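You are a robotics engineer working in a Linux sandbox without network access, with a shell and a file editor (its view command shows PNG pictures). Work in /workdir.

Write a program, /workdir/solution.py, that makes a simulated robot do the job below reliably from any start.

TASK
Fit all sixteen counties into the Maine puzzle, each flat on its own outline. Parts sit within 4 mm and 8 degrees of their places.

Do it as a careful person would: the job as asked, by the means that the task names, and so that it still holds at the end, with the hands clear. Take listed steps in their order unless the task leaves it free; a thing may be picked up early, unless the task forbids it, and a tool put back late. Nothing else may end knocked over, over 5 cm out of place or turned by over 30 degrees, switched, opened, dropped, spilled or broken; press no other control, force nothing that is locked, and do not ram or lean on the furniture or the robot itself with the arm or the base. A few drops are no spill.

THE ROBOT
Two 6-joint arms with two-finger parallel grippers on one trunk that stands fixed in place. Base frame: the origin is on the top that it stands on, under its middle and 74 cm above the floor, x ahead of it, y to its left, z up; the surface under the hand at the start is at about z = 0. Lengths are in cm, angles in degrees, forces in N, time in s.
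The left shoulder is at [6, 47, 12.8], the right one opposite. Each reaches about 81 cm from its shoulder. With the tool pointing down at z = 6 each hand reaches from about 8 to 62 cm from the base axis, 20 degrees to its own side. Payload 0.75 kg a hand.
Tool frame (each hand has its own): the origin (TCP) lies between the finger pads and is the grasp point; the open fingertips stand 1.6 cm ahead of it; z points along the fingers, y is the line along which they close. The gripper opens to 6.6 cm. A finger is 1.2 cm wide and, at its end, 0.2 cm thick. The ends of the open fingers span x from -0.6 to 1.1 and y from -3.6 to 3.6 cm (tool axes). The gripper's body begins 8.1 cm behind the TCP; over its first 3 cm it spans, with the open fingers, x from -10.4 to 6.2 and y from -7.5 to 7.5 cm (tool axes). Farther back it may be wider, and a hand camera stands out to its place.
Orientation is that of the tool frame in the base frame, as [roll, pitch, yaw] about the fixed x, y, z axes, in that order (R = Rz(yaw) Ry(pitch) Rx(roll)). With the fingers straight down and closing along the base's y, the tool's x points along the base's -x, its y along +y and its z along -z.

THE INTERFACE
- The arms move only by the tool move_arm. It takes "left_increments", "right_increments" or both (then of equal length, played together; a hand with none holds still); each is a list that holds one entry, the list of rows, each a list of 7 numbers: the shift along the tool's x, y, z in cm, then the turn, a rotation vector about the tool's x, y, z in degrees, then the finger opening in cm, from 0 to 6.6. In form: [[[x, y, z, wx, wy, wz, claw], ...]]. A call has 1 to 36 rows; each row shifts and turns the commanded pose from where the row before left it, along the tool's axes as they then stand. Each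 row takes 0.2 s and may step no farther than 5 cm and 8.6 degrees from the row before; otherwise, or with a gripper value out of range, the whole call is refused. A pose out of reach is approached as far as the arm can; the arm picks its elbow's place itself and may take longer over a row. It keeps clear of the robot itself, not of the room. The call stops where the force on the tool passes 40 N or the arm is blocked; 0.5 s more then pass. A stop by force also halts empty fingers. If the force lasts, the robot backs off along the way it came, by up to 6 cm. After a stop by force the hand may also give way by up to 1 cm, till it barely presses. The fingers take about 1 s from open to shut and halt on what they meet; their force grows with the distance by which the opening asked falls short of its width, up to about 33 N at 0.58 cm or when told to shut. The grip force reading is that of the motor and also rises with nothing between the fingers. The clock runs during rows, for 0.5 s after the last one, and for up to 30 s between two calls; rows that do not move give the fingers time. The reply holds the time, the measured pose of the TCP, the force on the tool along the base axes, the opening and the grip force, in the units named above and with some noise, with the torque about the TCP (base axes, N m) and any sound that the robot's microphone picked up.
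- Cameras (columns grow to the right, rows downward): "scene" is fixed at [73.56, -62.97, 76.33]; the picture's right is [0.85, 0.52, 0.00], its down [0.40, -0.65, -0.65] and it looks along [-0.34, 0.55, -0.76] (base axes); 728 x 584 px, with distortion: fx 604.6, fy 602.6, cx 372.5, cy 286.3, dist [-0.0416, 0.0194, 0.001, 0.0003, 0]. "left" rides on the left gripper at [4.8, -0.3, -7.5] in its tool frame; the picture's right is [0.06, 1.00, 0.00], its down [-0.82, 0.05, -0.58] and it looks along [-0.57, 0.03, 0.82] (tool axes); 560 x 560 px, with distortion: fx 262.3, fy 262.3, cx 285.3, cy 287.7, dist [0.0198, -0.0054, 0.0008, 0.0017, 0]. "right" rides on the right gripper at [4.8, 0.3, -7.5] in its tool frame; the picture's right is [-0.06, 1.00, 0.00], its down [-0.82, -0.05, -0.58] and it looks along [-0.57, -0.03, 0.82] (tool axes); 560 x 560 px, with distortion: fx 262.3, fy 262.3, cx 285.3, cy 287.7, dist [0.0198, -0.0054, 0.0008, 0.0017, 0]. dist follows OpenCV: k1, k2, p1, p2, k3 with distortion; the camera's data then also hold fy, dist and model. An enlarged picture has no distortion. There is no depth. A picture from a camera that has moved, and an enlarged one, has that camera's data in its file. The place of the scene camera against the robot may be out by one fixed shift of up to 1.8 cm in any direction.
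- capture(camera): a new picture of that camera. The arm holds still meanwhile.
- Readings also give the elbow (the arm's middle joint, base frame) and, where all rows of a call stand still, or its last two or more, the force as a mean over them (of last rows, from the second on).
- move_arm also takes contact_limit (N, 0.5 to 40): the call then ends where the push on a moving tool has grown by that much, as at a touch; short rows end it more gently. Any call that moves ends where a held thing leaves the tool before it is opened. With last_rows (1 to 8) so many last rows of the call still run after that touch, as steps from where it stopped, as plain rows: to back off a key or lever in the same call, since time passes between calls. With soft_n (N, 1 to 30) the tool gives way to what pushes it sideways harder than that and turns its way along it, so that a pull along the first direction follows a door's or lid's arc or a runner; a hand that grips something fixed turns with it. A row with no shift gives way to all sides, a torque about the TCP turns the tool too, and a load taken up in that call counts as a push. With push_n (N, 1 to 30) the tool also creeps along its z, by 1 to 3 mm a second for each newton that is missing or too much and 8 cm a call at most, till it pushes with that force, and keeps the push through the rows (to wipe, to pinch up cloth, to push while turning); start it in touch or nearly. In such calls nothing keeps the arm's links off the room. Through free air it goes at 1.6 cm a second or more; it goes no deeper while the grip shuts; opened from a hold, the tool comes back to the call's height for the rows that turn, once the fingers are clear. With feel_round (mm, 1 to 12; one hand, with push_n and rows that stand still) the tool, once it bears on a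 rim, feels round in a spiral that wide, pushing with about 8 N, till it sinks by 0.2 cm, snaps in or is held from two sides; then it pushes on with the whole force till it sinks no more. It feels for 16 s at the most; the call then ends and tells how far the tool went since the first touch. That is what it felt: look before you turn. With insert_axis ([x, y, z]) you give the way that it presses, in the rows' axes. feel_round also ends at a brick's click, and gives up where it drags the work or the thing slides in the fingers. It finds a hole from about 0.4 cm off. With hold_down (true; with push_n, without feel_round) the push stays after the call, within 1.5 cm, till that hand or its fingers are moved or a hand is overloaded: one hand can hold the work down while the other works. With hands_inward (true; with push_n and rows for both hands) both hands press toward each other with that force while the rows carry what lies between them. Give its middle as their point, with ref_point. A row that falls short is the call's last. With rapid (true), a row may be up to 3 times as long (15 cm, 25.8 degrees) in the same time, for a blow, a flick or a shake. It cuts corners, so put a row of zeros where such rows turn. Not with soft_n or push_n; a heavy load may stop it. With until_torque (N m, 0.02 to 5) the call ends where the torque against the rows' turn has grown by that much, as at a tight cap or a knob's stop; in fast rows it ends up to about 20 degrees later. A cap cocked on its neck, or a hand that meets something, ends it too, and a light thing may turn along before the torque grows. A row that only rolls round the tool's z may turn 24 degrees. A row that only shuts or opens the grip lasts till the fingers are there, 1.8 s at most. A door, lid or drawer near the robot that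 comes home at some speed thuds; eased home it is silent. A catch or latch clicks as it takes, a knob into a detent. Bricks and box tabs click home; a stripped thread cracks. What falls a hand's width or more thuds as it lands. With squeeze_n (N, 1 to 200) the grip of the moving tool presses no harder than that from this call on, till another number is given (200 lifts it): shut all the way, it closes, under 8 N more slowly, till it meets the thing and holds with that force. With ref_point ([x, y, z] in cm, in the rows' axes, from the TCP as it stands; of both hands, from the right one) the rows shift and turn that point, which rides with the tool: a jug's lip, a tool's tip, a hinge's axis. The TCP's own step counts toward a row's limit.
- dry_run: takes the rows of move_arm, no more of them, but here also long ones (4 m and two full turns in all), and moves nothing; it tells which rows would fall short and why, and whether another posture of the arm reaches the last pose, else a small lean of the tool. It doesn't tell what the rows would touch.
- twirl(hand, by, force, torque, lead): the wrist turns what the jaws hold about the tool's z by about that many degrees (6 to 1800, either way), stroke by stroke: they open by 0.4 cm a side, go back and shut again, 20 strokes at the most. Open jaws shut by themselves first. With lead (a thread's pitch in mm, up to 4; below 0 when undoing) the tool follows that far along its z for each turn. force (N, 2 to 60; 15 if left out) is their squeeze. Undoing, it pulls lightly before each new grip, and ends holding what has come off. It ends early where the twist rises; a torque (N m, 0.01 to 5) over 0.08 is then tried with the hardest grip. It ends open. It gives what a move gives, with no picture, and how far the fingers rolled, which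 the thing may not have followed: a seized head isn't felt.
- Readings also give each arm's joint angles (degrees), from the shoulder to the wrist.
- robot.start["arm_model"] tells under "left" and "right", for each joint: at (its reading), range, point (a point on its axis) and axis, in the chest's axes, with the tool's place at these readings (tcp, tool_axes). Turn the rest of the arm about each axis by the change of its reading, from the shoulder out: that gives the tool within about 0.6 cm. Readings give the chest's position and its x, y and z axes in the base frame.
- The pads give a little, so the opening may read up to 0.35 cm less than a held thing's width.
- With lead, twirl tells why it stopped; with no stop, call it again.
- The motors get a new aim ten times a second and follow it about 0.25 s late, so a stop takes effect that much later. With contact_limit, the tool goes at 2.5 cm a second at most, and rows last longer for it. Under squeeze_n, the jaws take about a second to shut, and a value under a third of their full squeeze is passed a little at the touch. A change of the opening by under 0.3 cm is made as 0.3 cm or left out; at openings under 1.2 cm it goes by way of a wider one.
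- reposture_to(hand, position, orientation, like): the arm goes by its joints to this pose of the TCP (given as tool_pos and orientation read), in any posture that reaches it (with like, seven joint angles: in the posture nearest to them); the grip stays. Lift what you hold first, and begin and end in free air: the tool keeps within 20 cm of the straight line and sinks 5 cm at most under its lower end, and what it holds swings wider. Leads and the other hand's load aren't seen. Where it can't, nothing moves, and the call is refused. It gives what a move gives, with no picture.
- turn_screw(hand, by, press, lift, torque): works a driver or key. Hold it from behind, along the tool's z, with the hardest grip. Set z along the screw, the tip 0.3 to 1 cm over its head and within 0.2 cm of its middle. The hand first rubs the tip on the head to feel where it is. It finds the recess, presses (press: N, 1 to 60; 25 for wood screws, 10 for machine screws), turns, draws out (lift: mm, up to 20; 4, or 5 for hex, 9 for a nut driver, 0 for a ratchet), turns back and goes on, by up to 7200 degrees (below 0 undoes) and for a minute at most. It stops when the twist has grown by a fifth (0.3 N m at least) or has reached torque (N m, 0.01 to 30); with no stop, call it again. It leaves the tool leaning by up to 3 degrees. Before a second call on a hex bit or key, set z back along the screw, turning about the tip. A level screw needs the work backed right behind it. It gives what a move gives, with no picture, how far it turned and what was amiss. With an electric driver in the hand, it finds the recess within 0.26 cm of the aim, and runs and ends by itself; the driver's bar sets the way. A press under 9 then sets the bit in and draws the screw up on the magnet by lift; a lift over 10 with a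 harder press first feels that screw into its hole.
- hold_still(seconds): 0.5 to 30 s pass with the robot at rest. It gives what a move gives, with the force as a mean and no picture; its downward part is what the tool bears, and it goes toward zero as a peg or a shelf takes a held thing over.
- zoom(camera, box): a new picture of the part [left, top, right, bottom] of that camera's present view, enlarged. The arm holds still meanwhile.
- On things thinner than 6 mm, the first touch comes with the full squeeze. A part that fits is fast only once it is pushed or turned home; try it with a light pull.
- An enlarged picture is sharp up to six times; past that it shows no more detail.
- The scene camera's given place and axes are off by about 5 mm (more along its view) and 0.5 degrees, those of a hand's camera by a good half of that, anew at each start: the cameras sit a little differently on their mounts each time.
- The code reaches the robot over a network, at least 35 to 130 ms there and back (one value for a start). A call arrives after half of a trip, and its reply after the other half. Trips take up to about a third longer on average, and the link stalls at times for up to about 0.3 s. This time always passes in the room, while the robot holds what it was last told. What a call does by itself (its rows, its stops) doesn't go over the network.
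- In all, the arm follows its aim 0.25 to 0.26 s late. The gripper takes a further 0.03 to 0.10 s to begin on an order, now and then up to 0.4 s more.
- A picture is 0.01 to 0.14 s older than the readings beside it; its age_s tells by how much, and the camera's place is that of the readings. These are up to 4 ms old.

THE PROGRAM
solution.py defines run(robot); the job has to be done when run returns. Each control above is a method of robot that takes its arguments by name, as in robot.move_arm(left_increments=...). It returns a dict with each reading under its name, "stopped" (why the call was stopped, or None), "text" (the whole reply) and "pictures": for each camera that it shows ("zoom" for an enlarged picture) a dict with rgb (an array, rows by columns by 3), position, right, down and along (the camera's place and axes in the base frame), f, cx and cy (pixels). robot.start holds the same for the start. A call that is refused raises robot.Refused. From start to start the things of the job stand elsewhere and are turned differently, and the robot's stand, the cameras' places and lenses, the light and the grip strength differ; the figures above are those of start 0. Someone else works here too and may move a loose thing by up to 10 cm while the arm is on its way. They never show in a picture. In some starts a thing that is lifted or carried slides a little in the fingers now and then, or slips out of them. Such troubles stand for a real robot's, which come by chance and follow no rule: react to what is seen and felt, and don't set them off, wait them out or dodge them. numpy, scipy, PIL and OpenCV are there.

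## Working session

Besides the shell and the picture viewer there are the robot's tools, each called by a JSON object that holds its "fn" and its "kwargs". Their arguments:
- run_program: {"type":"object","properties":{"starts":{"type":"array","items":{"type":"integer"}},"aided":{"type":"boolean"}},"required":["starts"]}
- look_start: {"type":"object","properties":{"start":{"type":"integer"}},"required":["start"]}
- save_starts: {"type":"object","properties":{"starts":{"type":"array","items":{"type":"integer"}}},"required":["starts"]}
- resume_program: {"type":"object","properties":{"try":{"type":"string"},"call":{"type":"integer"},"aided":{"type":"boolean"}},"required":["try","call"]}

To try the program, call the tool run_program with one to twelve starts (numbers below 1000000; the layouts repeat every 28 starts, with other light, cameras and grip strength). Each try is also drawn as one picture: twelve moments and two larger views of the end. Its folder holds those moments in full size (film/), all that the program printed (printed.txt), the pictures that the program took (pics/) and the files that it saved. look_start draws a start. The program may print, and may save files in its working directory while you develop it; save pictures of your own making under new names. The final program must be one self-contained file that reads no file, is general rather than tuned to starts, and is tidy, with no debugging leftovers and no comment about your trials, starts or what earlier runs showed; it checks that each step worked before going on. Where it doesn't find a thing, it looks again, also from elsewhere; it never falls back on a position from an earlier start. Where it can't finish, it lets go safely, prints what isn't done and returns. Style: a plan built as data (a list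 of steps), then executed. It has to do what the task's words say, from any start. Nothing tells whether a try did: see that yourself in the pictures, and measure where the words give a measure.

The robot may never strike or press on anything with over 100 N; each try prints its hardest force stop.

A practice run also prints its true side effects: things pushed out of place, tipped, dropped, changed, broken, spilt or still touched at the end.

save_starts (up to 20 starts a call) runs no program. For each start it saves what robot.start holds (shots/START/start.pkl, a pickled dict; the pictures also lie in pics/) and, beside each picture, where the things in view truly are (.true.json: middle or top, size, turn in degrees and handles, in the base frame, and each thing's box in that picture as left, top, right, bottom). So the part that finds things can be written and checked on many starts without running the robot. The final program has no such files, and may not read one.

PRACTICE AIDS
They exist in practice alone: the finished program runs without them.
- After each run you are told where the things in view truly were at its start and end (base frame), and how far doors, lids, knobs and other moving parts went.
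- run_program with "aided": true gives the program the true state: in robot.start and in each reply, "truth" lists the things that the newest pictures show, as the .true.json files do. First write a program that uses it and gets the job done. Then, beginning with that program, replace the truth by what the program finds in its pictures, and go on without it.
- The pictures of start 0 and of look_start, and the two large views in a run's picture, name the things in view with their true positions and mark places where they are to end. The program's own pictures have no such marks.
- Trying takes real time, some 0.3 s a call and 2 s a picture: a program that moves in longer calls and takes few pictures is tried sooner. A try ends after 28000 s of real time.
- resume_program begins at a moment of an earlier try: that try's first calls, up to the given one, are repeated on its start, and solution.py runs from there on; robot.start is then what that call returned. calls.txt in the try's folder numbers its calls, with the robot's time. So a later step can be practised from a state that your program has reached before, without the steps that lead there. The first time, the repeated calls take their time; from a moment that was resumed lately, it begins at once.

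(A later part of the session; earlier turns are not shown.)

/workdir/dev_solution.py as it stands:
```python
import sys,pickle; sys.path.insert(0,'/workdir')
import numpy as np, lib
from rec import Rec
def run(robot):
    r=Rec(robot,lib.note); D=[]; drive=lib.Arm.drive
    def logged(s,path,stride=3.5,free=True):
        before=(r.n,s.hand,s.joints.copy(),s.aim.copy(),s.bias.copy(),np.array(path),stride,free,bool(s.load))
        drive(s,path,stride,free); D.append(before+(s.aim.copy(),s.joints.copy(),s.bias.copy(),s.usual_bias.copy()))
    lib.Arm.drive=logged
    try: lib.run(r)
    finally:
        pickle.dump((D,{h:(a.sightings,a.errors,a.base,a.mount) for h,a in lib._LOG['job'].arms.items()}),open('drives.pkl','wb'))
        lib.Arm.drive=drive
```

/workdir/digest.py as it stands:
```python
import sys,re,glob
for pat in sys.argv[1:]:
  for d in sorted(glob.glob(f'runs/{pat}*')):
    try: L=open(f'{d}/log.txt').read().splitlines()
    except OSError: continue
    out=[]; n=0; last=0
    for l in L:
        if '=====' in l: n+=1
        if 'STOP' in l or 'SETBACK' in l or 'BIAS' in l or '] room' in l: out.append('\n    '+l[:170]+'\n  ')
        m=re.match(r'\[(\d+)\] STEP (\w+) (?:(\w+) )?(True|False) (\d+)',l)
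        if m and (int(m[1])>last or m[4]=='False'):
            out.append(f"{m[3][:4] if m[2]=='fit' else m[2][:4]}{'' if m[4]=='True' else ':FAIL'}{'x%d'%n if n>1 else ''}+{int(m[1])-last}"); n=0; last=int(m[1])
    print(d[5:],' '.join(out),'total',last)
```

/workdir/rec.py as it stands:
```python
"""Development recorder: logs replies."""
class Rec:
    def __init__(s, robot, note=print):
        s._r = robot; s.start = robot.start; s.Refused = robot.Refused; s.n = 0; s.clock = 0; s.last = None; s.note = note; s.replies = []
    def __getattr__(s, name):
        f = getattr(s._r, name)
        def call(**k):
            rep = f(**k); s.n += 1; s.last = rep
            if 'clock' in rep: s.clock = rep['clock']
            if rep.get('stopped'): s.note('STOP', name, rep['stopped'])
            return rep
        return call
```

{"fn": "run_program", "kwargs": {"starts": [1011,1012]}}

```text
start 1011: the program ran to its end; ended at 984 s after 747 calls; force stops 0; side effects: none; picture: runs/028_start1011/film.png
truly, at the start (base frame, cm): puzzle frame middle [44.5, 2.0, 1.3], turned 90.0 degrees; aroostook piece middle [52.8, -27.0, 1.9], turned 76.0 degrees; somerset piece middle [48.2, 44.0, 1.9], turned -93.0 degrees; piscataquis piece middle [14.6, -23.0, 1.3], turned -50.0 degrees; penobscot piece middle [43.6, 26.7, 1.9], turned 77.0 degrees; washington piece middle [37.8, -23.0, 1.9], turned -176.0 degrees; oxford piece middle [34.0, 40.0, 1.9], turned 116.0 degrees; franklin piece middle [47.1, -38.0, 1.9], turned 64.0 degrees; hancock piece middle [26.3, 26.2, 1.7], turned -84.0 degrees; kennebec piece middle [57.6, -34.9, 1.9], turned 55.0 degrees; waldo piece middle [16.5, 30.6, 1.3], turned -62.0 degrees; cumberland piece middle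 [48.1, -15.8, 1.9], turned 92.0 degrees; york piece middle [60.8, 30.5, 1.9], turned -128.0 degrees; androscoggin piece middle [57.5, -15.8, 1.9], turned -77.0 degrees; lincoln piece middle [57.0, 19.3, 1.9], turned 110.0 degrees; sagadahoc piece middle [38.0, -39.5, 1.9], turned 99.0 degrees
truly, at the end (base frame, cm): puzzle frame middle [44.5, 2.0, 1.3], turned 90.0 degrees; aroostook piece middle [35.9, 2.5, 2.6], turned 90.0 degrees; somerset piece middle [41.8, -2.6, 2.6], turned 90.0 degrees; piscataquis piece middle [40.6, 0.8, 2.6], turned 91.0 degrees; penobscot piece middle [42.5, 4.2, 2.6], turned 90.0 degrees; washington piece middle [45.8, 9.5, 2.6], turned 90.0 degrees; oxford piece middle [49.5, -7.0, 2.6], turned 90.0 degrees; franklin piece middle [45.9, -5.0, 2.6], turned 90.0 degrees; hancock piece middle [48.0, 5.8, 2.6], turned 90.0 degrees; kennebec piece middle [50.3, -1.5, 2.6], turned 90.0 degrees; waldo piece middle [49.4, 2.1, 2.6], turned 90.0 degrees; cumberland piece middle [55.1, -4.8, 2.6], turned 90.0 degrees; york piece middle [57.2, -6.5, 2.6], turned 90.0 degrees; androscoggin piece middle [51.7, -4.3, 2.6], turned 90.0 degrees; lincoln piece middle [53.4, 0.7, 2.6], turned 89.0 degrees; sagadahoc piece middle [54.5, -1.8, 2.6], turned 90.0 degrees
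fit Kennebec: Kennebec is gone
All sixteen counties are in place.

start 1012: the program ran to its end; ended at 1454 s after 1120 calls; force stops 0; side effects: none; picture: runs/028_start1012/film.png
truly, at the start (base frame, cm): puzzle frame middle [49.5, 7.0, 1.3], turned 90.0 degrees; aroostook piece middle [57.8, -22.0, 1.9], turned 76.0 degrees; somerset piece middle [53.4, 44.3, 1.9], turned 62.0 degrees; piscataquis piece middle [38.4, -15.4, 1.9], turned -127.0 degrees; penobscot piece middle [51.1, 27.9, 1.9], turned 114.0 degrees; washington piece middle [40.4, -26.6, 1.9], turned 125.0 degrees; oxford piece middle [42.0, 36.4, 1.9], turned 93.0 degrees; franklin piece middle [52.1, -33.0, 1.9], turned 64.0 degrees; hancock piece middle [36.3, 44.3, 1.9], turned -162.0 degrees; kennebec piece middle [62.2, -33.9, 1.9], turned -164.0 degrees; waldo piece middle [18.9, 42.1, 1.3], turned 39.0 degrees; cumberland piece middle [53.1, -10.8, 1.9], turned 92.0 degrees; york piece middle [64.6, 38.1, 1.9], turned 16.0 degrees; androscoggin piece middle [60.7, -10.4, 1.9], turned 122.0 degrees; lincoln piece middle [65.2, 26.4, 1.9], turned -165.0 degrees; sagadahoc piece middle [43.0, -34.5, 1.9], turned 99.0 degrees
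truly, at the end (base frame, cm): puzzle frame middle [49.5, 6.9, 1.3], turned 90.0 degrees; aroostook piece middle [40.9, 7.3, 2.6], turned 90.0 degrees; somerset piece middle [46.8, 2.2, 2.6], turned 90.0 degrees; piscataquis piece middle [45.6, 5.6, 2.6], turned 90.0 degrees; penobscot piece middle [47.5, 9.0, 2.6], turned 90.0 degrees; washington piece middle [50.8, 14.4, 2.6], turned 90.0 degrees; oxford piece middle [54.4, -2.2, 2.6], turned 90.0 degrees; franklin piece middle [50.9, -0.2, 2.6], turned 90.0 degrees; hancock piece middle [53.1, 10.7, 2.6], turned 90.0 degrees; kennebec piece middle [55.4, 3.4, 2.6], turned 90.0 degrees; waldo piece middle [54.4, 6.9, 2.6], turned 90.0 degrees; cumberland piece middle [60.0, -0.1, 2.6], turned 90.0 degrees; york piece middle [62.3, -1.6, 2.6], turned 90.0 degrees; androscoggin piece middle [56.7, 0.6, 2.6], turned 90.0 degrees; lincoln piece middle [58.4, 5.5, 2.6], turned 90.0 degrees; sagadahoc piece middle [59.5, 2.8, 2.6], turned 91.0 degrees
fit Waldo: stopped in row 19 (left hand): the arm was blocked (arm near the robot's body); the commanded pose is now the measured one
fit Waldo: Waldo does not go in
fit Waldo: Waldo is not where it should be
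All sixteen counties are in place.
```

```bash
cd /workdir && cp dev_solution.py solution.py; df -h /workdir | tail -1; du -sh runs
```

```text
/dev/vda        252G  7.3G   74G   9% /
4.9G	runs
```

{"fn": "run_program", "kwargs": {"starts": [1012,1013,1015,1016,1017,1018,1019,1020,1021,1022]}}

```text
start 1012: the program ran to its end; ended at 4117 s after 2100 calls; force stops 0; side effects: none; picture: runs/029_start1012/film.png
truly, at the start (base frame, cm): puzzle frame middle [49.5, 7.0, 1.3], turned 90.0 degrees; aroostook piece middle [57.8, -22.0, 1.9], turned 76.0 degrees; somerset piece middle [53.4, 44.3, 1.9], turned 62.0 degrees; piscataquis piece middle [38.4, -15.4, 1.9], turned -127.0 degrees; penobscot piece middle [51.1, 27.9, 1.9], turned 114.0 degrees; washington piece middle [40.4, -26.6, 1.9], turned 125.0 degrees; oxford piece middle [42.0, 36.4, 1.9], turned 93.0 degrees; franklin piece middle [52.1, -33.0, 1.9], turned 64.0 degrees; hancock piece middle [36.3, 44.3, 1.9], turned -162.0 degrees; kennebec piece middle [62.2, -33.9, 1.9], turned -164.0 degrees; waldo piece middle [18.9, 42.1, 1.3], turned 39.0 degrees; cumberland piece middle [53.1, -10.8, 1.9], turned 92.0 degrees; york piece middle [64.6, 38.1, 1.9], turned 16.0 degrees; androscoggin piece middle [60.7, -10.4, 1.9], turned 122.0 degrees; lincoln piece middle [65.2, 26.4, 1.9], turned -165.0 degrees; sagadahoc piece middle [43.0, -34.5, 1.9], turned 99.0 degrees
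truly, at the end (base frame, cm): puzzle frame middle [51.4, 3.1, 1.3], turned 79.0 degrees; aroostook piece middle [43.0, 5.2, 2.6], turned 79.0 degrees; somerset piece middle [48.0, -1.0, 2.6], turned 79.0 degrees; piscataquis piece middle [47.3, 2.6, 2.6], turned 79.0 degrees; penobscot piece middle [51.1, 12.2, 3.2], turned 0.0 degrees; washington piece middle [54.1, 10.2, 2.6], turned 78.0 degrees; oxford piece middle [54.4, -6.7, 2.6], turned 79.0 degrees; franklin piece middle [51.4, -4.0, 2.6], turned 79.0 degrees; hancock piece middle [55.6, 6.2, 2.6], turned 79.0 degrees; kennebec piece middle [56.5, -1.5, 2.6], turned 78.0 degrees; waldo piece middle [56.2, 2.2, 2.6], turned 78.0 degrees; cumberland piece middle [60.4, -5.7, 2.6], turned 79.0 degrees; york piece middle [62.2, -7.7, 2.6], turned 79.0 degrees; androscoggin piece middle [57.4, -4.4, 2.6], turned 78.0 degrees; lincoln piece middle [59.9, 0.1, 2.6], turned 79.0 degrees; sagadahoc piece middle [60.4, -2.5, 2.6], turned 79.0 degrees
fit Waldo: stopped in row 18 (left hand): the arm was blocked (arm near the robot's body); the commanded pose is now the measured one
fit Waldo: Waldo does not go in
fit Waldo: out of reach
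fit Waldo: Waldo is not where it should be
fit Franklin: Franklin does not go in
fit Franklin: Franklin does not go in
fit Franklin: Franklin does not go in
fit Franklin: Franklin does not go in
fit Penobscot: Penobscot is gone
fit Penobscot: Penobscot is gone
fit Penobscot: Penobscot is gone
fit Waldo: Penobscot is gone
fit Waldo: Penobscot is gone
fit Waldo: Penobscot is gone
fit Penobscot: Penobscot is gone
fit Penobscot: the fingers missed the knob of Penobscot
Not in place: Penobscot

start 1013: the program ran to its end; ended at 954 s after 719 calls; force stops 0; side effects: none; picture: runs/029_start1013/film.png
truly, at the start (base frame, cm): puzzle frame middle [49.4, -2.3, 1.3], turned 91.0 degrees; aroostook piece middle [58.3, -31.1, 1.9], turned 77.0 degrees; somerset piece middle [50.1, 38.9, 1.9], turned 101.0 degrees; piscataquis piece middle [34.5, -22.5, 1.9], turned 103.0 degrees; penobscot piece middle [49.0, 24.9, 1.9], turned -75.0 degrees; washington piece middle [39.2, -32.6, 1.9], turned -169.0 degrees; oxford piece middle [17.1, 33.7, 1.3], turned -161.0 degrees; franklin piece middle [52.9, -42.2, 1.9], turned 65.0 degrees; hancock piece middle [38.2, 33.0, 1.9], turned 90.0 degrees; kennebec piece middle [63.3, -42.6, 1.9], turned -15.0 degrees; waldo piece middle [36.6, 27.0, 1.9], turned 17.0 degrees; cumberland piece middle [44.6, -20.1, 1.9], turned -149.0 degrees; york piece middle [59.6, 26.0, 1.9], turned 54.0 degrees; androscoggin piece middle [66.3, -19.0, 1.9], turned -180.0 degrees; lincoln piece middle [61.3, 19.6, 1.9], turned 76.0 degrees; sagadahoc piece middle [39.1, -43.4, 1.9], turned 96.0 degrees
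truly, at the end (base frame, cm): puzzle frame middle [49.4, -2.2, 1.3], turned 91.0 degrees; aroostook piece middle [40.8, -1.9, 2.6], turned 91.0 degrees; somerset piece middle [46.8, -6.9, 2.6], turned 91.0 degrees; piscataquis piece middle [45.6, -3.5, 2.6], turned 91.0 degrees; penobscot piece middle [47.5, 0.0, 2.6], turned 91.0 degrees; washington piece middle [50.6, 5.3, 2.6], turned 92.0 degrees; oxford piece middle [54.7, -11.2, 2.6], turned 91.0 degrees; franklin piece middle [51.0, -9.2, 2.6], turned 91.0 degrees; hancock piece middle [52.9, 1.6, 2.6], turned 91.0 degrees; kennebec piece middle [55.3, -5.6, 2.6], turned 91.0 degrees; waldo piece middle [54.3, -2.1, 2.6], turned 92.0 degrees; cumberland piece middle [60.1, -8.9, 2.6], turned 91.0 degrees; york piece middle [62.3, -10.5, 2.6], turned 91.0 degrees; androscoggin piece middle [56.8, -8.3, 2.6], turned 91.0 degrees; lincoln piece middle [58.4, -3.5, 2.6], turned 90.0 degrees; sagadahoc piece middle [59.4, -5.9, 2.6], turned 91.0 degrees
All sixteen counties are in place.

start 1015: the program ran to its end; ended at 1235 s after 913 calls; force stops 0; side effects: none; picture: runs/029_start1015/film.png
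truly, at the start (base frame, cm): puzzle frame middle [44.5, 2.0, 1.3], turned 90.0 degrees; aroostook piece middle [52.8, -27.0, 1.9], turned 76.0 degrees; somerset piece middle [48.4, 39.3, 1.9], turned 62.0 degrees; piscataquis piece middle [28.2, -20.6, 1.9], turned -117.0 degrees; penobscot piece middle [44.0, 22.6, 1.9], turned 100.0 degrees; washington piece middle [30.1, -31.9, 1.9], turned -92.0 degrees; oxford piece middle [37.0, 31.4, 1.9], turned 93.0 degrees; franklin piece middle [47.1, -38.0, 1.9], turned 64.0 degrees; hancock piece middle [26.3, 33.8, 1.7], turned -107.0 degrees; kennebec piece middle [57.6, -34.9, 1.9], turned 55.0 degrees; waldo piece middle [17.8, 30.6, 1.3], turned -168.0 degrees; cumberland piece middle [40.8, -21.3, 1.9], turned 163.0 degrees; york piece middle [58.4, 24.3, 1.9], turned 94.0 degrees; androscoggin piece middle [55.7, -15.4, 1.9], turned 122.0 degrees; lincoln piece middle [59.3, 18.4, 1.9], turned -32.0 degrees; sagadahoc piece middle [39.9, -29.7, 1.9], turned 11.0 degrees
truly, at the end (base frame, cm): puzzle frame middle [44.6, 2.0, 1.3], turned 90.0 degrees; aroostook piece middle [36.0, 2.5, 2.6], turned 90.0 degrees; somerset piece middle [42.0, -2.6, 2.6], turned 90.0 degrees; piscataquis piece middle [40.7, 0.8, 2.6], turned 90.0 degrees; penobscot piece middle [42.6, 4.2, 2.6], turned 90.0 degrees; washington piece middle [45.9, 9.5, 2.6], turned 90.0 degrees; oxford piece middle [49.5, -7.0, 2.6], turned 90.0 degrees; franklin piece middle [46.0, -4.9, 2.6], turned 90.0 degrees; hancock piece middle [48.1, 5.9, 2.6], turned 90.0 degrees; kennebec piece middle [50.5, -1.4, 2.6], turned 90.0 degrees; waldo piece middle [49.5, 2.1, 2.6], turned 90.0 degrees; cumberland piece middle [55.2, -4.8, 2.6],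 turned 90.0 degrees; york piece middle [57.3, -6.5, 2.6], turned 90.0 degrees; androscoggin piece middle [51.9, -4.2, 2.6], turned 90.0 degrees; lincoln piece middle [53.5, 0.7, 2.6], turned 90.0 degrees; sagadahoc piece middle [54.6, -1.8, 2.6], turned 90.0 degrees
fit Lincoln: Lincoln is gone
fit Waldo: out of reach
All sixteen counties are in place.

start 1016: the program ran to its end; ended at 858 s after 671 calls; force stops 0; side effects: none; picture: runs/029_start1016/film.png
truly, at the start (base frame, cm): puzzle frame middle [35.2, 2.8, 1.3], turned 91.0 degrees; aroostook piece middle [44.0, -26.1, 1.9], turned 77.0 degrees; somerset piece middle [37.9, 42.6, 1.9], turned -49.0 degrees; piscataquis piece middle [27.6, -27.2, 1.9], turned 1.0 degrees; penobscot piece middle [36.4, 23.8, 1.9], turned 115.0 degrees; washington piece middle [18.1, -35.5, 1.8], turned -111.0 degrees; oxford piece middle [27.2, 32.0, 1.9], turned 94.0 degrees; franklin piece middle [38.6, -37.2, 1.9], turned 65.0 degrees; hancock piece middle [14.8, 32.3, 1.6], turned -74.0 degrees; kennebec piece middle [48.7, -38.0, 1.9], turned -33.0 degrees; waldo piece middle [21.9, 23.5, 1.9], turned -26.0 degrees; cumberland piece middle [39.1, -14.9, 1.9], turned 93.0 degrees; york piece middle [49.2, 44.4, 1.9], turned 15.0 degrees; androscoggin piece middle [46.7, -14.4, 1.9], turned 123.0 degrees; lincoln piece middle [51.0, 24.1, 1.9], turned 5.0 degrees; sagadahoc piece middle [29.5, -38.8, 1.9], turned 100.0 degrees
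truly, at the end (base frame, cm): puzzle frame middle [35.2, 2.8, 1.3], turned 91.0 degrees; aroostook piece middle [26.6, 3.1, 2.6], turned 91.0 degrees; somerset piece middle [32.6, -1.9, 2.6], turned 91.0 degrees; piscataquis piece middle [31.3, 1.5, 2.6], turned 91.0 degrees; penobscot piece middle [33.2, 5.0, 2.6], turned 91.0 degrees; washington piece middle [36.4, 10.3, 2.6], turned 91.0 degrees; oxford piece middle [40.2, -6.2, 2.6], turned 91.0 degrees; franklin piece middle [36.7, -4.1, 2.6], turned 92.0 degrees; hancock piece middle [38.7, 6.7, 2.6], turned 91.0 degrees; kennebec piece middle [41.1, -0.6, 2.6], turned 92.0 degrees; waldo piece middle [40.1, 3.0, 2.6], turned 91.0 degrees; cumberland piece middle [45.9, -3.8, 2.6], turned 93.0 degrees; york piece middle [48.1, -5.5, 2.6], turned 92.0 degrees; androscoggin piece middle [42.6, -3.3, 2.6], turned 90.0 degrees; lincoln piece middle [44.1, 1.7, 2.6], turned 90.0 degrees; sagadahoc piece middle [45.2, -0.8, 2.6], turned 91.0 degrees
fit Cumberland: Cumberland is gone
All sixteen counties are in place.

start 1017: the program ran to its end; ended at 969 s after 729 calls; force stops 0; side effects: none; picture: runs/029_start1017/film.png
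truly, at the start (base frame, cm): puzzle frame middle [48.5, 7.3, 1.3], turned 90.0 degrees; aroostook piece middle [56.6, -21.8, 1.9], turned 76.0 degrees; somerset piece middle [50.9, 43.6, 1.9], turned -174.0 degrees; piscataquis piece middle [38.3, -11.1, 1.9], turned -107.0 degrees; penobscot piece middle [50.2, 28.2, 1.9], turned 113.0 degrees; washington piece middle [32.4, -29.3, 1.9], turned 29.0 degrees; oxford piece middle [31.6, 31.4, 1.9], turned 127.0 degrees; franklin piece middle [50.8, -32.7, 1.9], turned 64.0 degrees; hancock piece middle [38.3, 42.9, 1.9], turned 88.0 degrees; kennebec piece middle [61.2, -29.7, 1.9], turned 55.0 degrees; waldo piece middle [28.7, 40.0, 1.3], turned 74.0 degrees; cumberland piece middle [51.9, -10.5, 1.9], turned 92.0 degrees; york piece middle [61.3, 38.8, 1.9], turned 109.0 degrees; androscoggin piece middle [63.7, -9.7, 1.9], turned 44.0 degrees; lincoln piece middle [62.3, 29.4, 1.9], turned -97.0 degrees; sagadahoc piece middle [41.7, -34.1, 1.9], turned 99.0 degrees
truly, at the end (base frame, cm): puzzle frame middle [48.5, 7.3, 1.3], turned 90.0 degrees; aroostook piece middle [39.9, 7.9, 2.6], turned 90.0 degrees; somerset piece middle [45.8, 2.7, 2.6], turned 89.0 degrees; piscataquis piece middle [44.6, 6.2, 2.6], turned 89.0 degrees; penobscot piece middle [46.6, 9.6, 2.6], turned 90.0 degrees; washington piece middle [49.9, 14.8, 2.6], turned 90.0 degrees; oxford piece middle [53.4, -1.8, 2.6], turned 90.0 degrees; franklin piece middle [49.7, 0.3, 2.6], turned 89.0 degrees; hancock piece middle [52.1, 11.1, 2.6], turned 89.0 degrees; kennebec piece middle [54.5, 3.5, 2.6], turned 90.0 degrees; waldo piece middle [53.5, 7.3, 2.6], turned 89.0 degrees; cumberland piece middle [58.9, 0.4, 2.6], turned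 89.0 degrees; york piece middle [61.1, -1.3, 2.6], turned 90.0 degrees; androscoggin piece middle [55.6, 1.0, 2.6], turned 90.0 degrees; lincoln piece middle [57.4, 5.9, 2.6], turned 87.0 degrees; sagadahoc piece middle [58.4, 3.4, 2.6], turned 89.0 degrees
All sixteen counties are in place.

start 1018: the program ran to its end; ended at 879 s after 688 calls; force stops 0; side effects: none; picture: runs/029_start1018/film.png
truly, at the start (base frame, cm): puzzle frame middle [39.5, -3.0, 1.3], turned 90.0 degrees; aroostook piece middle [47.8, -32.0, 1.9], turned 76.0 degrees; somerset piece middle [42.6, 39.1, 1.9], turned 13.0 degrees; piscataquis piece middle [23.2, -27.2, 1.9], turned 74.0 degrees; penobscot piece middle [34.8, 15.6, 1.9], turned 100.0 degrees; washington piece middle [21.7, -40.8, 1.8], turned 150.0 degrees; oxford piece middle [32.0, 26.4, 1.9], turned 93.0 degrees; franklin piece middle [42.1, -43.0, 1.9], turned 64.0 degrees; hancock piece middle [27.6, 35.2, 1.9], turned 33.0 degrees; kennebec piece middle [51.7, -45.0, 1.9], turned 11.0 degrees; waldo piece middle [24.5, 18.6, 1.9], turned 135.0 degrees; cumberland piece middle [43.1, -20.8, 1.9], turned 92.0 degrees; york piece middle [55.7, 20.6, 1.9], turned 34.0 degrees; androscoggin piece middle [50.7, -20.4, 1.9], turned 122.0 degrees; lincoln piece middle [52.0, 14.3, 1.9], turned 110.0 degrees; sagadahoc piece middle [35.7, -33.5, 1.9], turned -125.0 degrees
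truly, at the end (base frame, cm): puzzle frame middle [39.6, -2.9, 1.3], turned 90.0 degrees; aroostook piece middle [31.0, -2.5, 2.6], turned 90.0 degrees; somerset piece middle [36.9, -7.5, 2.6], turned 90.0 degrees; piscataquis piece middle [35.7, -4.2, 2.6], turned 90.0 degrees; penobscot piece middle [37.7, -0.7, 2.6], turned 90.0 degrees; washington piece middle [40.9, 4.6, 2.6], turned 90.0 degrees; oxford piece middle [44.5, -12.0, 2.6], turned 90.0 degrees; franklin piece middle [40.8, -10.0, 2.6], turned 90.0 degrees; hancock piece middle [43.1, 0.9, 2.6], turned 90.0 degrees; kennebec piece middle [45.4, -6.4, 2.6], turned 90.0 degrees; waldo piece middle [44.5, -2.9, 2.6], turned 90.0 degrees; cumberland piece middle [50.2, -9.8, 2.6], turned 90.0 degrees; york piece middle [52.3, -11.4, 2.6], turned 90.0 degrees; androscoggin piece middle [46.8, -9.1, 2.6], turned 89.0 degrees; lincoln piece middle [48.5, -4.3, 2.6], turned 90.0 degrees; sagadahoc piece middle [49.5, -6.8, 2.6], turned 90.0 degrees
All sixteen counties are in place.

start 1019: the program ran to its end; ended at 1183 s after 796 calls; force stops 0; side effects: none; picture: runs/029_start1019/film.png
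truly, at the start (base frame, cm): puzzle frame middle [49.5, 7.0, 1.3], turned 90.0 degrees; aroostook piece middle [57.8, -22.0, 1.9], turned 76.0 degrees; somerset piece middle [53.4, 44.3, 1.9], turned 62.0 degrees; piscataquis piece middle [36.6, -17.0, 1.9], turned -83.0 degrees; penobscot piece middle [51.1, 27.9, 1.9], turned 114.0 degrees; washington piece middle [40.4, -26.6, 1.9], turned 125.0 degrees; oxford piece middle [42.0, 36.4, 1.9], turned 93.0 degrees; franklin piece middle [56.9, -34.7, 1.9], turned 87.0 degrees; hancock piece middle [35.6, 25.9, 1.9], turned -26.0 degrees; kennebec piece middle [64.7, -33.9, 1.9], turned 51.0 degrees; waldo piece middle [31.3, 36.6, 1.7], turned -38.0 degrees; cumberland piece middle [53.1, -10.8, 1.9], turned 92.0 degrees; york piece middle [65.9, 37.3, 1.9], turned 108.0 degrees; androscoggin piece middle [63.9, -10.0, 1.9], turned -96.0 degrees; lincoln piece middle [62.0, 24.3, 1.9], turned 110.0 degrees; sagadahoc piece middle [39.0, -35.7, 1.9], turned -117.0 degrees
truly, at the end (base frame, cm): puzzle frame middle [49.5, 7.0, 1.3], turned 90.0 degrees; aroostook piece middle [40.9, 7.5, 2.6], turned 90.0 degrees; somerset piece middle [46.8, 2.4, 2.6], turned 90.0 degrees; piscataquis piece middle [45.6, 5.8, 2.6], turned 90.0 degrees; penobscot piece middle [47.7, 9.2, 2.6], turned 91.0 degrees; washington piece middle [50.9, 14.5, 2.6], turned 90.0 degrees; oxford piece middle [54.4, -2.1, 2.6], turned 90.0 degrees; franklin piece middle [50.9, -0.1, 2.6], turned 90.0 degrees; hancock piece middle [53.1, 10.8, 2.6], turned 90.0 degrees; kennebec piece middle [55.4, 3.5, 2.6], turned 90.0 degrees; waldo piece middle [54.6, 7.0, 2.6], turned 90.0 degrees; cumberland piece middle [60.1, 0.1, 2.6], turned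 90.0 degrees; york piece middle [62.3, -1.6, 2.6], turned 90.0 degrees; androscoggin piece middle [56.8, 0.7, 2.6], turned 90.0 degrees; lincoln piece middle [58.4, 5.6, 2.6], turned 90.0 degrees; sagadahoc piece middle [59.5, 3.0, 2.6], turned 90.0 degrees
All sixteen counties are in place.

start 1020: the program ran to its end; ended at 1358 s after 951 calls; force stops 0; side effects: none; picture: runs/029_start1020/film.png
truly, at the start (base frame, cm): puzzle frame middle [34.5, 2.0, 1.3], turned 90.0 degrees; aroostook piece middle [42.8, -27.0, 1.9], turned 76.0 degrees; somerset piece middle [38.4, 39.3, 1.9], turned 62.0 degrees; piscataquis piece middle [29.2, -21.6, 1.9], turned 21.0 degrees; penobscot piece middle [35.7, 23.5, 1.9], turned 157.0 degrees; washington piece middle [14.3, -20.8, 1.6], turned -141.0 degrees; oxford piece middle [17.4, 27.1, 1.9], turned -111.0 degrees; franklin piece middle [30.1, -35.8, 1.9], turned 15.0 degrees; hancock piece middle [23.4, 39.2, 1.9], turned 147.0 degrees; kennebec piece middle [50.1, -38.8, 1.9], turned -95.0 degrees; waldo piece middle [25.9, 19.8, 1.9], turned -14.0 degrees; cumberland piece middle [39.5, -15.3, 1.9], turned -106.0 degrees; york piece middle [49.7, 30.3, 1.9], turned -145.0 degrees; androscoggin piece middle [36.0, -38.0, 1.9], turned -167.0 degrees; lincoln piece middle [46.5, 24.1, 1.9], turned 83.0 degrees; sagadahoc piece middle [23.7, -38.2, 1.9], turned -171.0 degrees
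truly, at the end (base frame, cm): puzzle frame middle [34.6, 2.0, 1.3], turned 90.0 degrees; aroostook piece middle [26.0, 2.5, 2.6], turned 90.0 degrees; somerset piece middle [31.9, -2.7, 2.6], turned 90.0 degrees; piscataquis piece middle [30.7, 0.7, 2.6], turned 90.0 degrees; penobscot piece middle [32.7, 4.3, 2.6], turned 91.0 degrees; washington piece middle [35.9, 9.5, 2.6], turned 90.0 degrees; oxford piece middle [39.6, -7.0, 2.6], turned 90.0 degrees; franklin piece middle [36.0, -5.0, 2.6], turned 90.0 degrees; hancock piece middle [38.2, 5.9, 2.6], turned 90.0 degrees; kennebec piece middle [50.1, -38.8, 1.9], turned -95.0 degrees; waldo piece middle [39.5, 2.1, 2.6], turned 91.0 degrees; cumberland piece middle [45.2, -4.8, 2.6], turned 90.0 degrees; york piece middle [47.3, -6.5, 2.6], turned 90.0 degrees; androscoggin piece middle [41.9, -4.2, 2.6], turned 91.0 degrees; lincoln piece middle [43.5, 0.6, 2.6], turned 90.0 degrees; sagadahoc piece middle [44.6, -2.0, 2.6], turned 90.0 degrees
fit Knox: Knox does not go in
fit Aroostook: Aroostook is gone
fit Penobscot: Penobscot is not where it should be
fit Penobscot: Penobscot is not where it should be
fit Penobscot: Penobscot is not where it should be
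fit Penobscot: Penobscot is not seen between the fingers
fit Kennebec: Kennebec is gone
fit Kennebec: Kennebec is gone
fit Kennebec: Kennebec is gone
fit Kennebec: Kennebec is gone
fit Kennebec: Kennebec is gone
fit Kennebec: Kennebec is gone
fit Kennebec: Kennebec is gone
fit Kennebec: Kennebec is not seen between the fingers
fit Kennebec: Kennebec is gone
fit Kennebec: Kennebec is gone
fit Kennebec: Kennebec is gone
fit Kennebec: Kennebec is gone
Not in place: Kennebec

start 1021: the program ran to its end; ended at 1422 s after 1134 calls; force stops 0; side effects: none; picture: runs/029_start1021/film.png
truly, at the start (base frame, cm): puzzle frame middle [49.5, 7.0, 1.3], turned 90.0 degrees; aroostook piece middle [57.8, -22.0, 1.9], turned 76.0 degrees; somerset piece middle [48.3, 47.7, 1.9], turned -4.0 degrees; piscataquis piece middle [29.9, -24.4, 1.6], turned -169.0 degrees; penobscot piece middle [51.1, 27.9, 1.9], turned 114.0 degrees; washington piece middle [41.4, -22.6, 1.9], turned -145.0 degrees; oxford piece middle [42.0, 36.4, 1.9], turned 93.0 degrees; franklin piece middle [51.2, -34.2, 1.9], turned 123.0 degrees; hancock piece middle [19.7, 39.3, 1.3], turned 170.0 degrees; kennebec piece middle [60.7, -33.4, 1.9], turned 163.0 degrees; waldo piece middle [30.9, 29.5, 1.6], turned 133.0 degrees; cumberland piece middle [53.1, -10.8, 1.9], turned 92.0 degrees; york piece middle [63.7, 40.3, 1.9], turned -143.0 degrees; androscoggin piece middle [60.7, -10.4, 1.9], turned 122.0 degrees; lincoln piece middle [63.9, 27.6, 1.9], turned -147.0 degrees; sagadahoc piece middle [35.3, -35.9, 1.9], turned 126.0 degrees
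truly, at the end (base frame, cm): puzzle frame middle [49.5, 7.0, 1.3], turned 90.0 degrees; aroostook piece middle [40.9, 7.5, 2.6], turned 90.0 degrees; somerset piece middle [46.8, 2.3, 2.6], turned 90.0 degrees; piscataquis piece middle [45.6, 5.7, 2.6], turned 90.0 degrees; penobscot piece middle [47.5, 9.2, 2.6], turned 91.0 degrees; washington piece middle [50.9, 14.5, 2.6], turned 90.0 degrees; oxford piece middle [54.4, -2.1, 2.6], turned 90.0 degrees; franklin piece middle [50.9, 0.0, 2.6], turned 90.0 degrees; hancock piece middle [19.7, 39.3, 1.3], turned 170.0 degrees; kennebec piece middle [55.3, 3.5, 2.6], turned 89.0 degrees; waldo piece middle [54.4, 7.1, 2.6], turned 91.0 degrees; cumberland piece middle [60.1, 0.2, 2.6], turned 90.0 degrees; york piece middle [62.3, -1.5, 2.6], turned 90.0 degrees; androscoggin piece middle [56.8, 0.8, 2.6], turned 89.0 degrees; lincoln piece middle [58.5, 5.5, 2.6], turned 89.0 degrees; sagadahoc piece middle [59.5, 3.1, 2.6], turned 90.0 degrees
fit Hancock: the fingers missed the knob of Hancock
fit Hancock: the fingers missed the knob of Hancock
fit Hancock: the fingers missed the knob of Hancock
fit Hancock: the fingers missed the knob of Hancock
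fit Hancock: the fingers missed the knob of Hancock
fit Hancock: the fingers missed the knob of Hancock
fit Hancock: the fingers missed the knob of Hancock
fit Hancock: the fingers missed the knob of Hancock
fit Hancock: the fingers missed the knob of Hancock
fit Hancock: the fingers missed the knob of Hancock
fit Hancock: the fingers missed the knob of Hancock
fit Hancock: the fingers missed the knob of Hancock
fit Hancock: the fingers missed the knob of Hancock
fit Hancock: the fingers missed the knob of Hancock
fit Hancock: the fingers missed the knob of Hancock
fit Hancock: the fingers missed the knob of Hancock
Not in place: Hancock

start 1022: the program ran to its end; ended at 1175 s after 917 calls; force stops 0; side effects: none; picture: runs/029_start1022/film.png
truly, at the start (base frame, cm): puzzle frame middle [49.5, 7.0, 1.3], turned 90.0 degrees; aroostook piece middle [57.8, -22.0, 1.9], turned 76.0 degrees; somerset piece middle [45.7, 50.1, 1.9], turned 4.0 degrees; piscataquis piece middle [38.0, -13.1, 1.9], turned 20.0 degrees; penobscot piece middle [51.1, 27.9, 1.9], turned 114.0 degrees; washington piece middle [40.4, -26.6, 1.9], turned 125.0 degrees; oxford piece middle [42.0, 36.4, 1.9], turned 93.0 degrees; franklin piece middle [52.1, -33.0, 1.9], turned 64.0 degrees; hancock piece middle [36.7, 43.7, 1.9], turned 180.0 degrees; kennebec piece middle [62.7, -34.1, 1.9], turned 83.0 degrees; waldo piece middle [33.4, 25.0, 1.9], turned 66.0 degrees; cumberland piece middle [53.1, -10.8, 1.9], turned 92.0 degrees; york piece middle [65.9, 33.2, 1.9], turned 47.0 degrees; androscoggin piece middle [46.8, -14.7, 1.9], turned -179.0 degrees; lincoln piece middle [63.5, 26.5, 1.9], turned -79.0 degrees; sagadahoc piece middle [43.0,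 -34.5, 1.9], turned 99.0 degrees
truly, at the end (base frame, cm): puzzle frame middle [52.5, 9.4, 1.3], turned 90.0 degrees; aroostook piece middle [43.9, 9.8, 2.6], turned 90.0 degrees; somerset piece middle [49.8, 4.7, 2.6], turned 90.0 degrees; piscataquis piece middle [48.6, 8.1, 2.6], turned 90.0 degrees; penobscot piece middle [50.5, 11.6, 2.6], turned 90.0 degrees; washington piece middle [53.9, 16.9, 2.6], turned 90.0 degrees; oxford piece middle [57.5, 0.3, 2.6], turned 90.0 degrees; franklin piece middle [53.9, 2.3, 2.6], turned 89.0 degrees; hancock piece middle [56.1, 13.2, 2.6], turned 90.0 degrees; kennebec piece middle [58.2, 5.6, 2.6], turned 88.0 degrees; waldo piece middle [57.4, 9.4, 2.6], turned 89.0 degrees; cumberland piece middle [63.0, 2.5, 2.6], turned 90.0 degrees; york piece middle [65.2, 0.8, 2.6], turned 90.0 degrees; androscoggin piece middle [59.7, 3.0, 2.6], turned 90.0 degrees; lincoln piece middle [61.5, 8.0, 2.6], turned 89.0 degrees; sagadahoc piece middle [62.5, 5.3, 2.6], turned 90.0 degrees
All sixteen counties are in place.
```

```bash
cd /workdir && python digest.py 029 | cut -c1-420 | grep -v "missed the knob of Hancock" | grep -v '^ *$' | head -120
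```

```text
029_start1012 park+2 find+6 bala+2 cali+26 bala+3 cali+26 surv+19 Yorkx2+50 Oxfo+29 Cumb+34 Sagax2+45 Linc+46 Knoxx2+59 Andrx2+49 revi+9 Aroo+38 Washx2+42 Hanc+39 Peno+38 Pisc+32 Some+39 revi+15 
    [650] STOP move_arm stopped in row 18 (left hand): the arm was blocked (arm near the robot's body); the commanded pose is now the measured one 
    [650] SETBACK fit Waldo stopped in row 18 (left hand): the arm was blocked (arm near the robot's body); the commanded pose is now the measured one 
    [670] BIAS [-5.09 2.34 0.64 2.81 -0.72 0.12] [ 34.45 48.01 48.57 31.88 69.03 108.37] 
    [777] SETBACK fit Waldo Waldo does not go in 
    [778] BIAS [-5.1  2.49 0.44 2.66 -0.48 0.18] [ 37.57 51.31 40.88 30.04 75.11 112.13] 
    [811] SETBACK fit Waldo out of reach 
    [856] SETBACK fit Waldo Waldo is not where it should be 
   Wald:FAILx4+208 Kennx2+59 
    [1021] SETBACK fit Franklin Franklin does not go in 
    [1115] SETBACK fit Franklin Franklin does not go in 
    [1206] SETBACK fit Franklin Franklin does not go in 
    [1293] SETBACK fit Franklin Franklin does not go in 
   Fran:FAILx4+378 revix4+43 Andr+37 
    [1373] room -0.174 {'Hancock': np.float64(0.055), 'Somerset': np.float64(0.047)} 
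    [1394] room -0.099 {'Somerset': np.float64(0.039)} 
    [1488] room -0.026 {'Aroostook': np.float64(0.031), 'Somerset': np.float64(0.025)} 
    [1503] room -0.033 {'Aroostook': np.float64(0.037), 'Somerset': np.float64(0.034)} 
    [1548] SETBACK fit Penobscot Penobscot is gone 
    [1548] room -0.008 {'Somerset': np.float64(0.055)} 
    [1572] room 0.019 {'Aroostook': np.float64(0.011)} 
    [1595] SETBACK fit Penobscot Penobscot is gone 
    [1595] room 0.021 {'Aroostook': np.float64(0.007), 'Piscataquis': np.float64(0.004)} 
    [1618] SETBACK fit Penobscot Penobscot is gone 
   Peno:FAILx8+245 
    [1636] room -0.079 {'Penobscot': np.float64(0.048), 'Kennebec': np.float64(0.006)} 
    [1641] SETBACK fit Waldo Penobscot is gone 
    [1659] room -0.102 {'Knox': np.float64(0.01), 'Penobscot': np.float64(0.069), 'Kennebec': np.float64(0.005)} 
    [1664] SETBACK fit Waldo Penobscot is gone 
    [1682] room -0.097 {'Knox': np.float64(0.01), 'Penobscot': np.float64(0.065), 'Kennebec': np.float64(0.004)} 
    [1687] SETBACK fit Waldo Penobscot is gone 
    [1747] room -0.032 {'Kennebec': np.float64(0.079)} 
    [1765] room 0.002 {'Hancock': np.float64(0.017), 'Kennebec': np.float64(0.04)} 
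   Waldx6+207 Fran+42 revi+17 
    [1884] room 0.023 {'Aroostook': np.float64(0.006)} 
    [1905] SETBACK fit Penobscot Penobscot is gone 
    [1905] room 0.02 {'Aroostook': np.float64(0.01), 'Piscataquis': np.float64(0.021)} 
    [1922] room 0.02 {'Aroostook': np.float64(0.01), 'Piscataquis': np.float64(0.02)} 
    [1979] SETBACK fit Penobscot the fingers missed the knob of Penobscot 
   Peno:FAILx4+214 park+2 total 2100
029_start1013 park+2 find+6 bala+2 cali+26 bala+3 cali+26 surv+19 Yorkx2+52 Oxfox2+49 Cumb+29 Saga+39 Lincx2+47 Knox+33 Andr+38 revi+9 Aroo+32 Wash+27 Hanc+35 Peno+30 Pisc+35 Some+37 revi+15 Wald+35 Kenn+29 Fran+27 revi+18 revi+17 park+2 total 719
029_start1015 park+2 find+6 bala+2 cali+26 bala+3 cali+26 surv+48 Yorkx2+46 Oxfo+29 Cumb+38 Saga+38 
    [268] SETBACK fit Lincoln Lincoln is gone 
   Lincx2+49 Knox+31 Andr+49 revi+14 Saga+43 Aroo+38 Wash+35 Hanc+35 Peno+41 Pisc+29 Some+41 revi+15 
    [719] SETBACK fit Waldo out of reach 
   Waldx2+92 Kenn+29 
    [805] room 0.054 {'Androscoggin': np.float64(0.037), 'Somerset': np.float64(0.042)} 
   Franx2+71 revi+18 revi+17 park+2 total 913
029_start1016 park+2 find+6 bala+2 cali+26 bala+3 cali+26 surv+19 York+30 Oxfo+37 
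    [155] SETBACK fit Cumberland Cumberland is gone 
   Cumbx2+32 Saga+31 Linc+29 Knox+46 Andr+46 revi+9 Aroo+32 Wash+29 Hanc+28 Peno+32 Pisc+29 Some+29 revi+15 Wald+36 Kenn+34 Fran+26 revi+18 revi+17 park+2 total 671
029_start1017 park+2 find+6 bala+2 cali+26 bala+3 cali+26 surv+20 Yorkx2+43 Oxfo+27 Cumb+29 Sagax2+45 Lincx2+39 Knox+28 Andr+27 revi+9 Aroo+31 Washx2+50 Hanc+35 Peno+49 Pisc+48 Some+35 revi+15 Wald+30 Kenn+27 Fran+40 revi+18 revi+17 park+2 total 729
029_start1018 park+2 find+6 bala+2 cali+26 bala+3 cali+26 surv+20 Yorkx2+45 Oxfox2+47 Cumb+31 Saga+31 Linc+27 Knox+24 Andr+33 revi+9 Aroo+27 Wash+32 Hanc+28 Peno+40 Pisc+33 Some+39 revi+15 Wald+37 Kenn+28 Fran+40 revi+18 revi+17 park+2 total 688
029_start1019 park+2 find+6 bala+2 cali+26 bala+3 cali+26 surv+66 York+37 Oxfo+43 Cumb+28 Saga+31 Linc+35 Knox+43 Andrx2+42 revi+9 Aroo+34 Washx2+44 Hanc+34 Peno+43 Pisc+30 Some+41 revi+15 Wald+34 Kenn+37 Fran+48 revi+18 revi+17 park+2 total 796
029_start1020 park+2 find+6 bala+2 cali+26 bala+3 cali+26 surv+36 York+33 Oxfox2+51 Cumb+32 Saga+39 Linc+38 
    [390] SETBACK fit Knox Knox does not go in 
   Knoxx2+145 Andr+29 revi+9 
    [480] SETBACK fit Aroostook Aroostook is gone 
   Aroox2+38 Wash+29 Hanc+29 
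    [587] SETBACK fit Penobscot Penobscot is not where it should be 
    [607] SETBACK fit Penobscot Penobscot is not where it should be 
    [632] SETBACK fit Penobscot Penobscot is not where it should be 
    [644] SETBACK fit Penobscot Penobscot is not seen between the fingers 
   Peno:FAILx4+71 Pisc+35 Some+30 revi+14 Peno+21 Wald+32 
    [780] SETBACK fit Kennebec Kennebec is gone 
    [787] SETBACK fit Kennebec Kennebec is gone 
    [794] SETBACK fit Kennebec Kennebec is gone 
    [801] SETBACK fit Kennebec Kennebec is gone 
   Kenn:FAILx4+25 Fran+25 revi+17 
    [843] room -0.028 {'Lincoln': np.float64(0.081), 'Somerset': np.float64(0.004), 'Franklin': np.float64(0.031)} 
    [862] room 0.055 {'Franklin': np.float64(0.027)} 
    [885] SETBACK fit Kennebec Kennebec is gone 
    [892] SETBACK fit Kennebec Kennebec is gone 
    [899] SETBACK fit Kennebec Kennebec is gone 
    [908] SETBACK fit Kennebec Kennebec is not seen between the fingers 
   Kenn:FAILx6+65 revi+17 
    [928] SETBACK fit Kennebec Kennebec is gone 
    [935] SETBACK fit Kennebec Kennebec is gone 
    [942] SETBACK fit Kennebec Kennebec is gone 
    [949] SETBACK fit Kennebec Kennebec is gone 
   Kenn:FAILx4+24 park+2 total 951
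029_start1021 park+2 find+6 bala+2 cali+26 bala+3 cali+26 surv+20 Yorkx2+47 Oxfo+30 Cumb+47 Sagax2+58 Linc+32 Knox+30 Andr+41 revi+9 Aroo+37 Washx2+49 
    [475] BIAS [ 0.16 3.8  2.52 -1.93 -5.6  3. ] [ 49.51 -21.55 151.3 -19.29 62.46 -52.28] 
    [476] BIAS [-0.11 3.31 2.44 -1.91 -5.5  2.53] [ 49.23 -21.48 151.32 -18.76 62.91 -53.12] 
    [477] BIAS [-0.11 3.31 2.38 -1.65 -5.55 1.99] [ 49.23 -21.48 151.32 -18.76 62.91 -53.12] 
    [478] BIAS [-0.11 3.31 2.38 -1.65 -5.55 1.99] [ 49.23 -21.48 151.32 -18.76 62.91 -53.12] 
    [479] BIAS [-0.11 3.31 2.38 -1.65 -5.55 1.99] [ 49.23 -21.48 151.32 -18.76 62.91 -53.12] 
    [480] BIAS [-0.11 3.31 2.38 -1.65 -5.55 1.99] [ 49.23 -21.48 151.32 -18.76 62.91 -53.12] 
    [483] BIAS [ 0.49 2.29 3.08 -1.28 -5.17 1.92] [ 48.59 -26.82 146.3 -16.62 72.46 -56.95] 
    [494] BIAS [ 0.06 3.64 2.01 -0.56 -5.42 2.01] [ 49.12 -24.5 150.5 -18.87 66.13 -54.68] 
    [495] BIAS [-0.07 3.17 1.29 -0.42 -5.24 1.38] [ 49.16 -25.28 150.54 -18.82 67.77 -54.86] 
    [496] BIAS [-0.07 3.11 1.28 -0.41 -5.26 1.31] [ 49.09 -25.36 150.52 -18.78 67.96 -54.88] 
    [498] BIAS [ 0.74 6.74 3.  -1.83 -8.8  4.74] [ 49.08 -24.61 150.8 -19.38 65.89 -53.98] 
    [499] BIAS [-0.07 5.86 3.24 -0.81 -8.42 2.28] [ 49.09 -24.56 150.81 -19.4  65.82 -53.92] 
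    [500] BIAS [-0.07 5.87 3.24 -0.83 -8.45 2.31] [ 49.09 -24.56 150.81 -19.4  65.82 -53.92] 
    [501] BIAS [-0.07 5.87 3.24 -0.83 -8.45 2.31] [ 49.09 -24.56 150.81 -19.4  65.82 -53.92] 
    [502] BIAS [-0.07 5.87 3.24 -0.83 -8.45 2.31] [ 49.09 -24.56 150.81 -19.4  65.82 -53.92] 
    [503] BIAS [-0.07 5.87 3.24 -0.83 -8.45 2.31] [ 49.09 -24.56 150.81 -19.4  65.82 -53.92] 
    [506] BIAS [-0.13 4.14 3.84 -0.26 -7.57 1.69] [ 49.42 -29.18 146.34 -19.15 74.77 -55.68] 
    [516] BIAS [ 0.18 3.83 1.73 -0.7 -5.16 1.84] [ 49.18 -24.88 150.61 -18.85 66.21 -54.45] 
    [518] BIAS [-0.02 3.4  1.61 -0.41 -5.23 1.4 ] [ 49.15 -24.78 150.61 -18.88 66.48 -54.59] 
    [521] BIAS [ 0.75 6.67 3.05 -1.82 -8.85 4.87] [ 48.96 -24.24 150.82 -19.27 65.43 -54.3 ] 
    [522] BIAS [-0.02 5.65 3.18 -0.85 -8.19 2.39] [ 48.96 -24.24 150.82 -19.27 65.43 -54.3 ] 
    [523] BIAS [-0.02 5.65 3.18 -0.85 -8.19 2.39] [ 48.96 -24.24 150.82 -19.27 65.43 -54.3 ] 
    [524] BIAS [-0.02 5.65 3.18 -0.85 -8.19 2.39] [ 48.96 -24.24 150.82 -19.27 65.43 -54.3 ] 
    [525] BIAS [-0.02 5.65 3.18 -0.85 -8.19 2.39] [ 48.96 -24.24 150.82 -19.27 65.43 -54.3 ] 
    [526] BIAS [-0.02 5.65 3.18 -0.85 -8.19 2.39] [ 48.96 -24.24 150.82 -19.27 65.43 -54.3 ] 
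    [529] BIAS [ 0.08 4.11 3.77 -0.46 -7.57 1.76] [ 48.87 -29.13 146.29 -18.57 74.54 -56.75] 
    [542] BIAS [-0.62 3.63 1.61 -0.2 -5.06 1.53] [ 49.15 -24.27 150.9 -18.94 65.38 -54.65] 
    [544] BIAS [ 0.55 6.47 2.93 -2.22 -8.46 5.11] [ 49.15 -24.27 150.9 -18.94 65.38 -54.65] 
    [545] BIAS [-0.  5.65 3.15 -1.38 -8.19 2.68] [ 49.15 -24.27 150.9 -18.94 65.38 -54.65] 
    [546] BIAS [-0.  5.65 3.15 -1.38 -8.19 2.68] [ 49.15 -24.27 150.9 -18.94 65.38 -54.65] 
    [547] BIAS [-0.  5.65 3.15 -1.38 -8.19 2.68] [ 49.15 -24.27 150.9 -18.94 65.38 -54.65] 
    [548] BIAS [-0.  5.65 3.15 -1.38 -8.19 2.68] [ 49.15 -24.27 150.9 -18.94 65.38 -54.65] 
    [549] BIAS [-0.  5.62 3.17 -1.39 -8.22 2.69] [ 49.12 -24.24 150.89 -18.93 65.41 -54.66] 
   Hanc:FAILx4+85 
    [552] BIAS [ 0.32 4.32 3.83 -0.83 -7.45 1.73] [ 48.63 -29.56 146.38 -18.09 74.44 -56.81] 
   Peno+44 Pisc+38 Some+36 revi+14 
    [682] room 0.037 {'Penobscot': np.float64(0.03)} 
    [706] room 0.035 {'Penobscot': np.float64(0.032)} 
```

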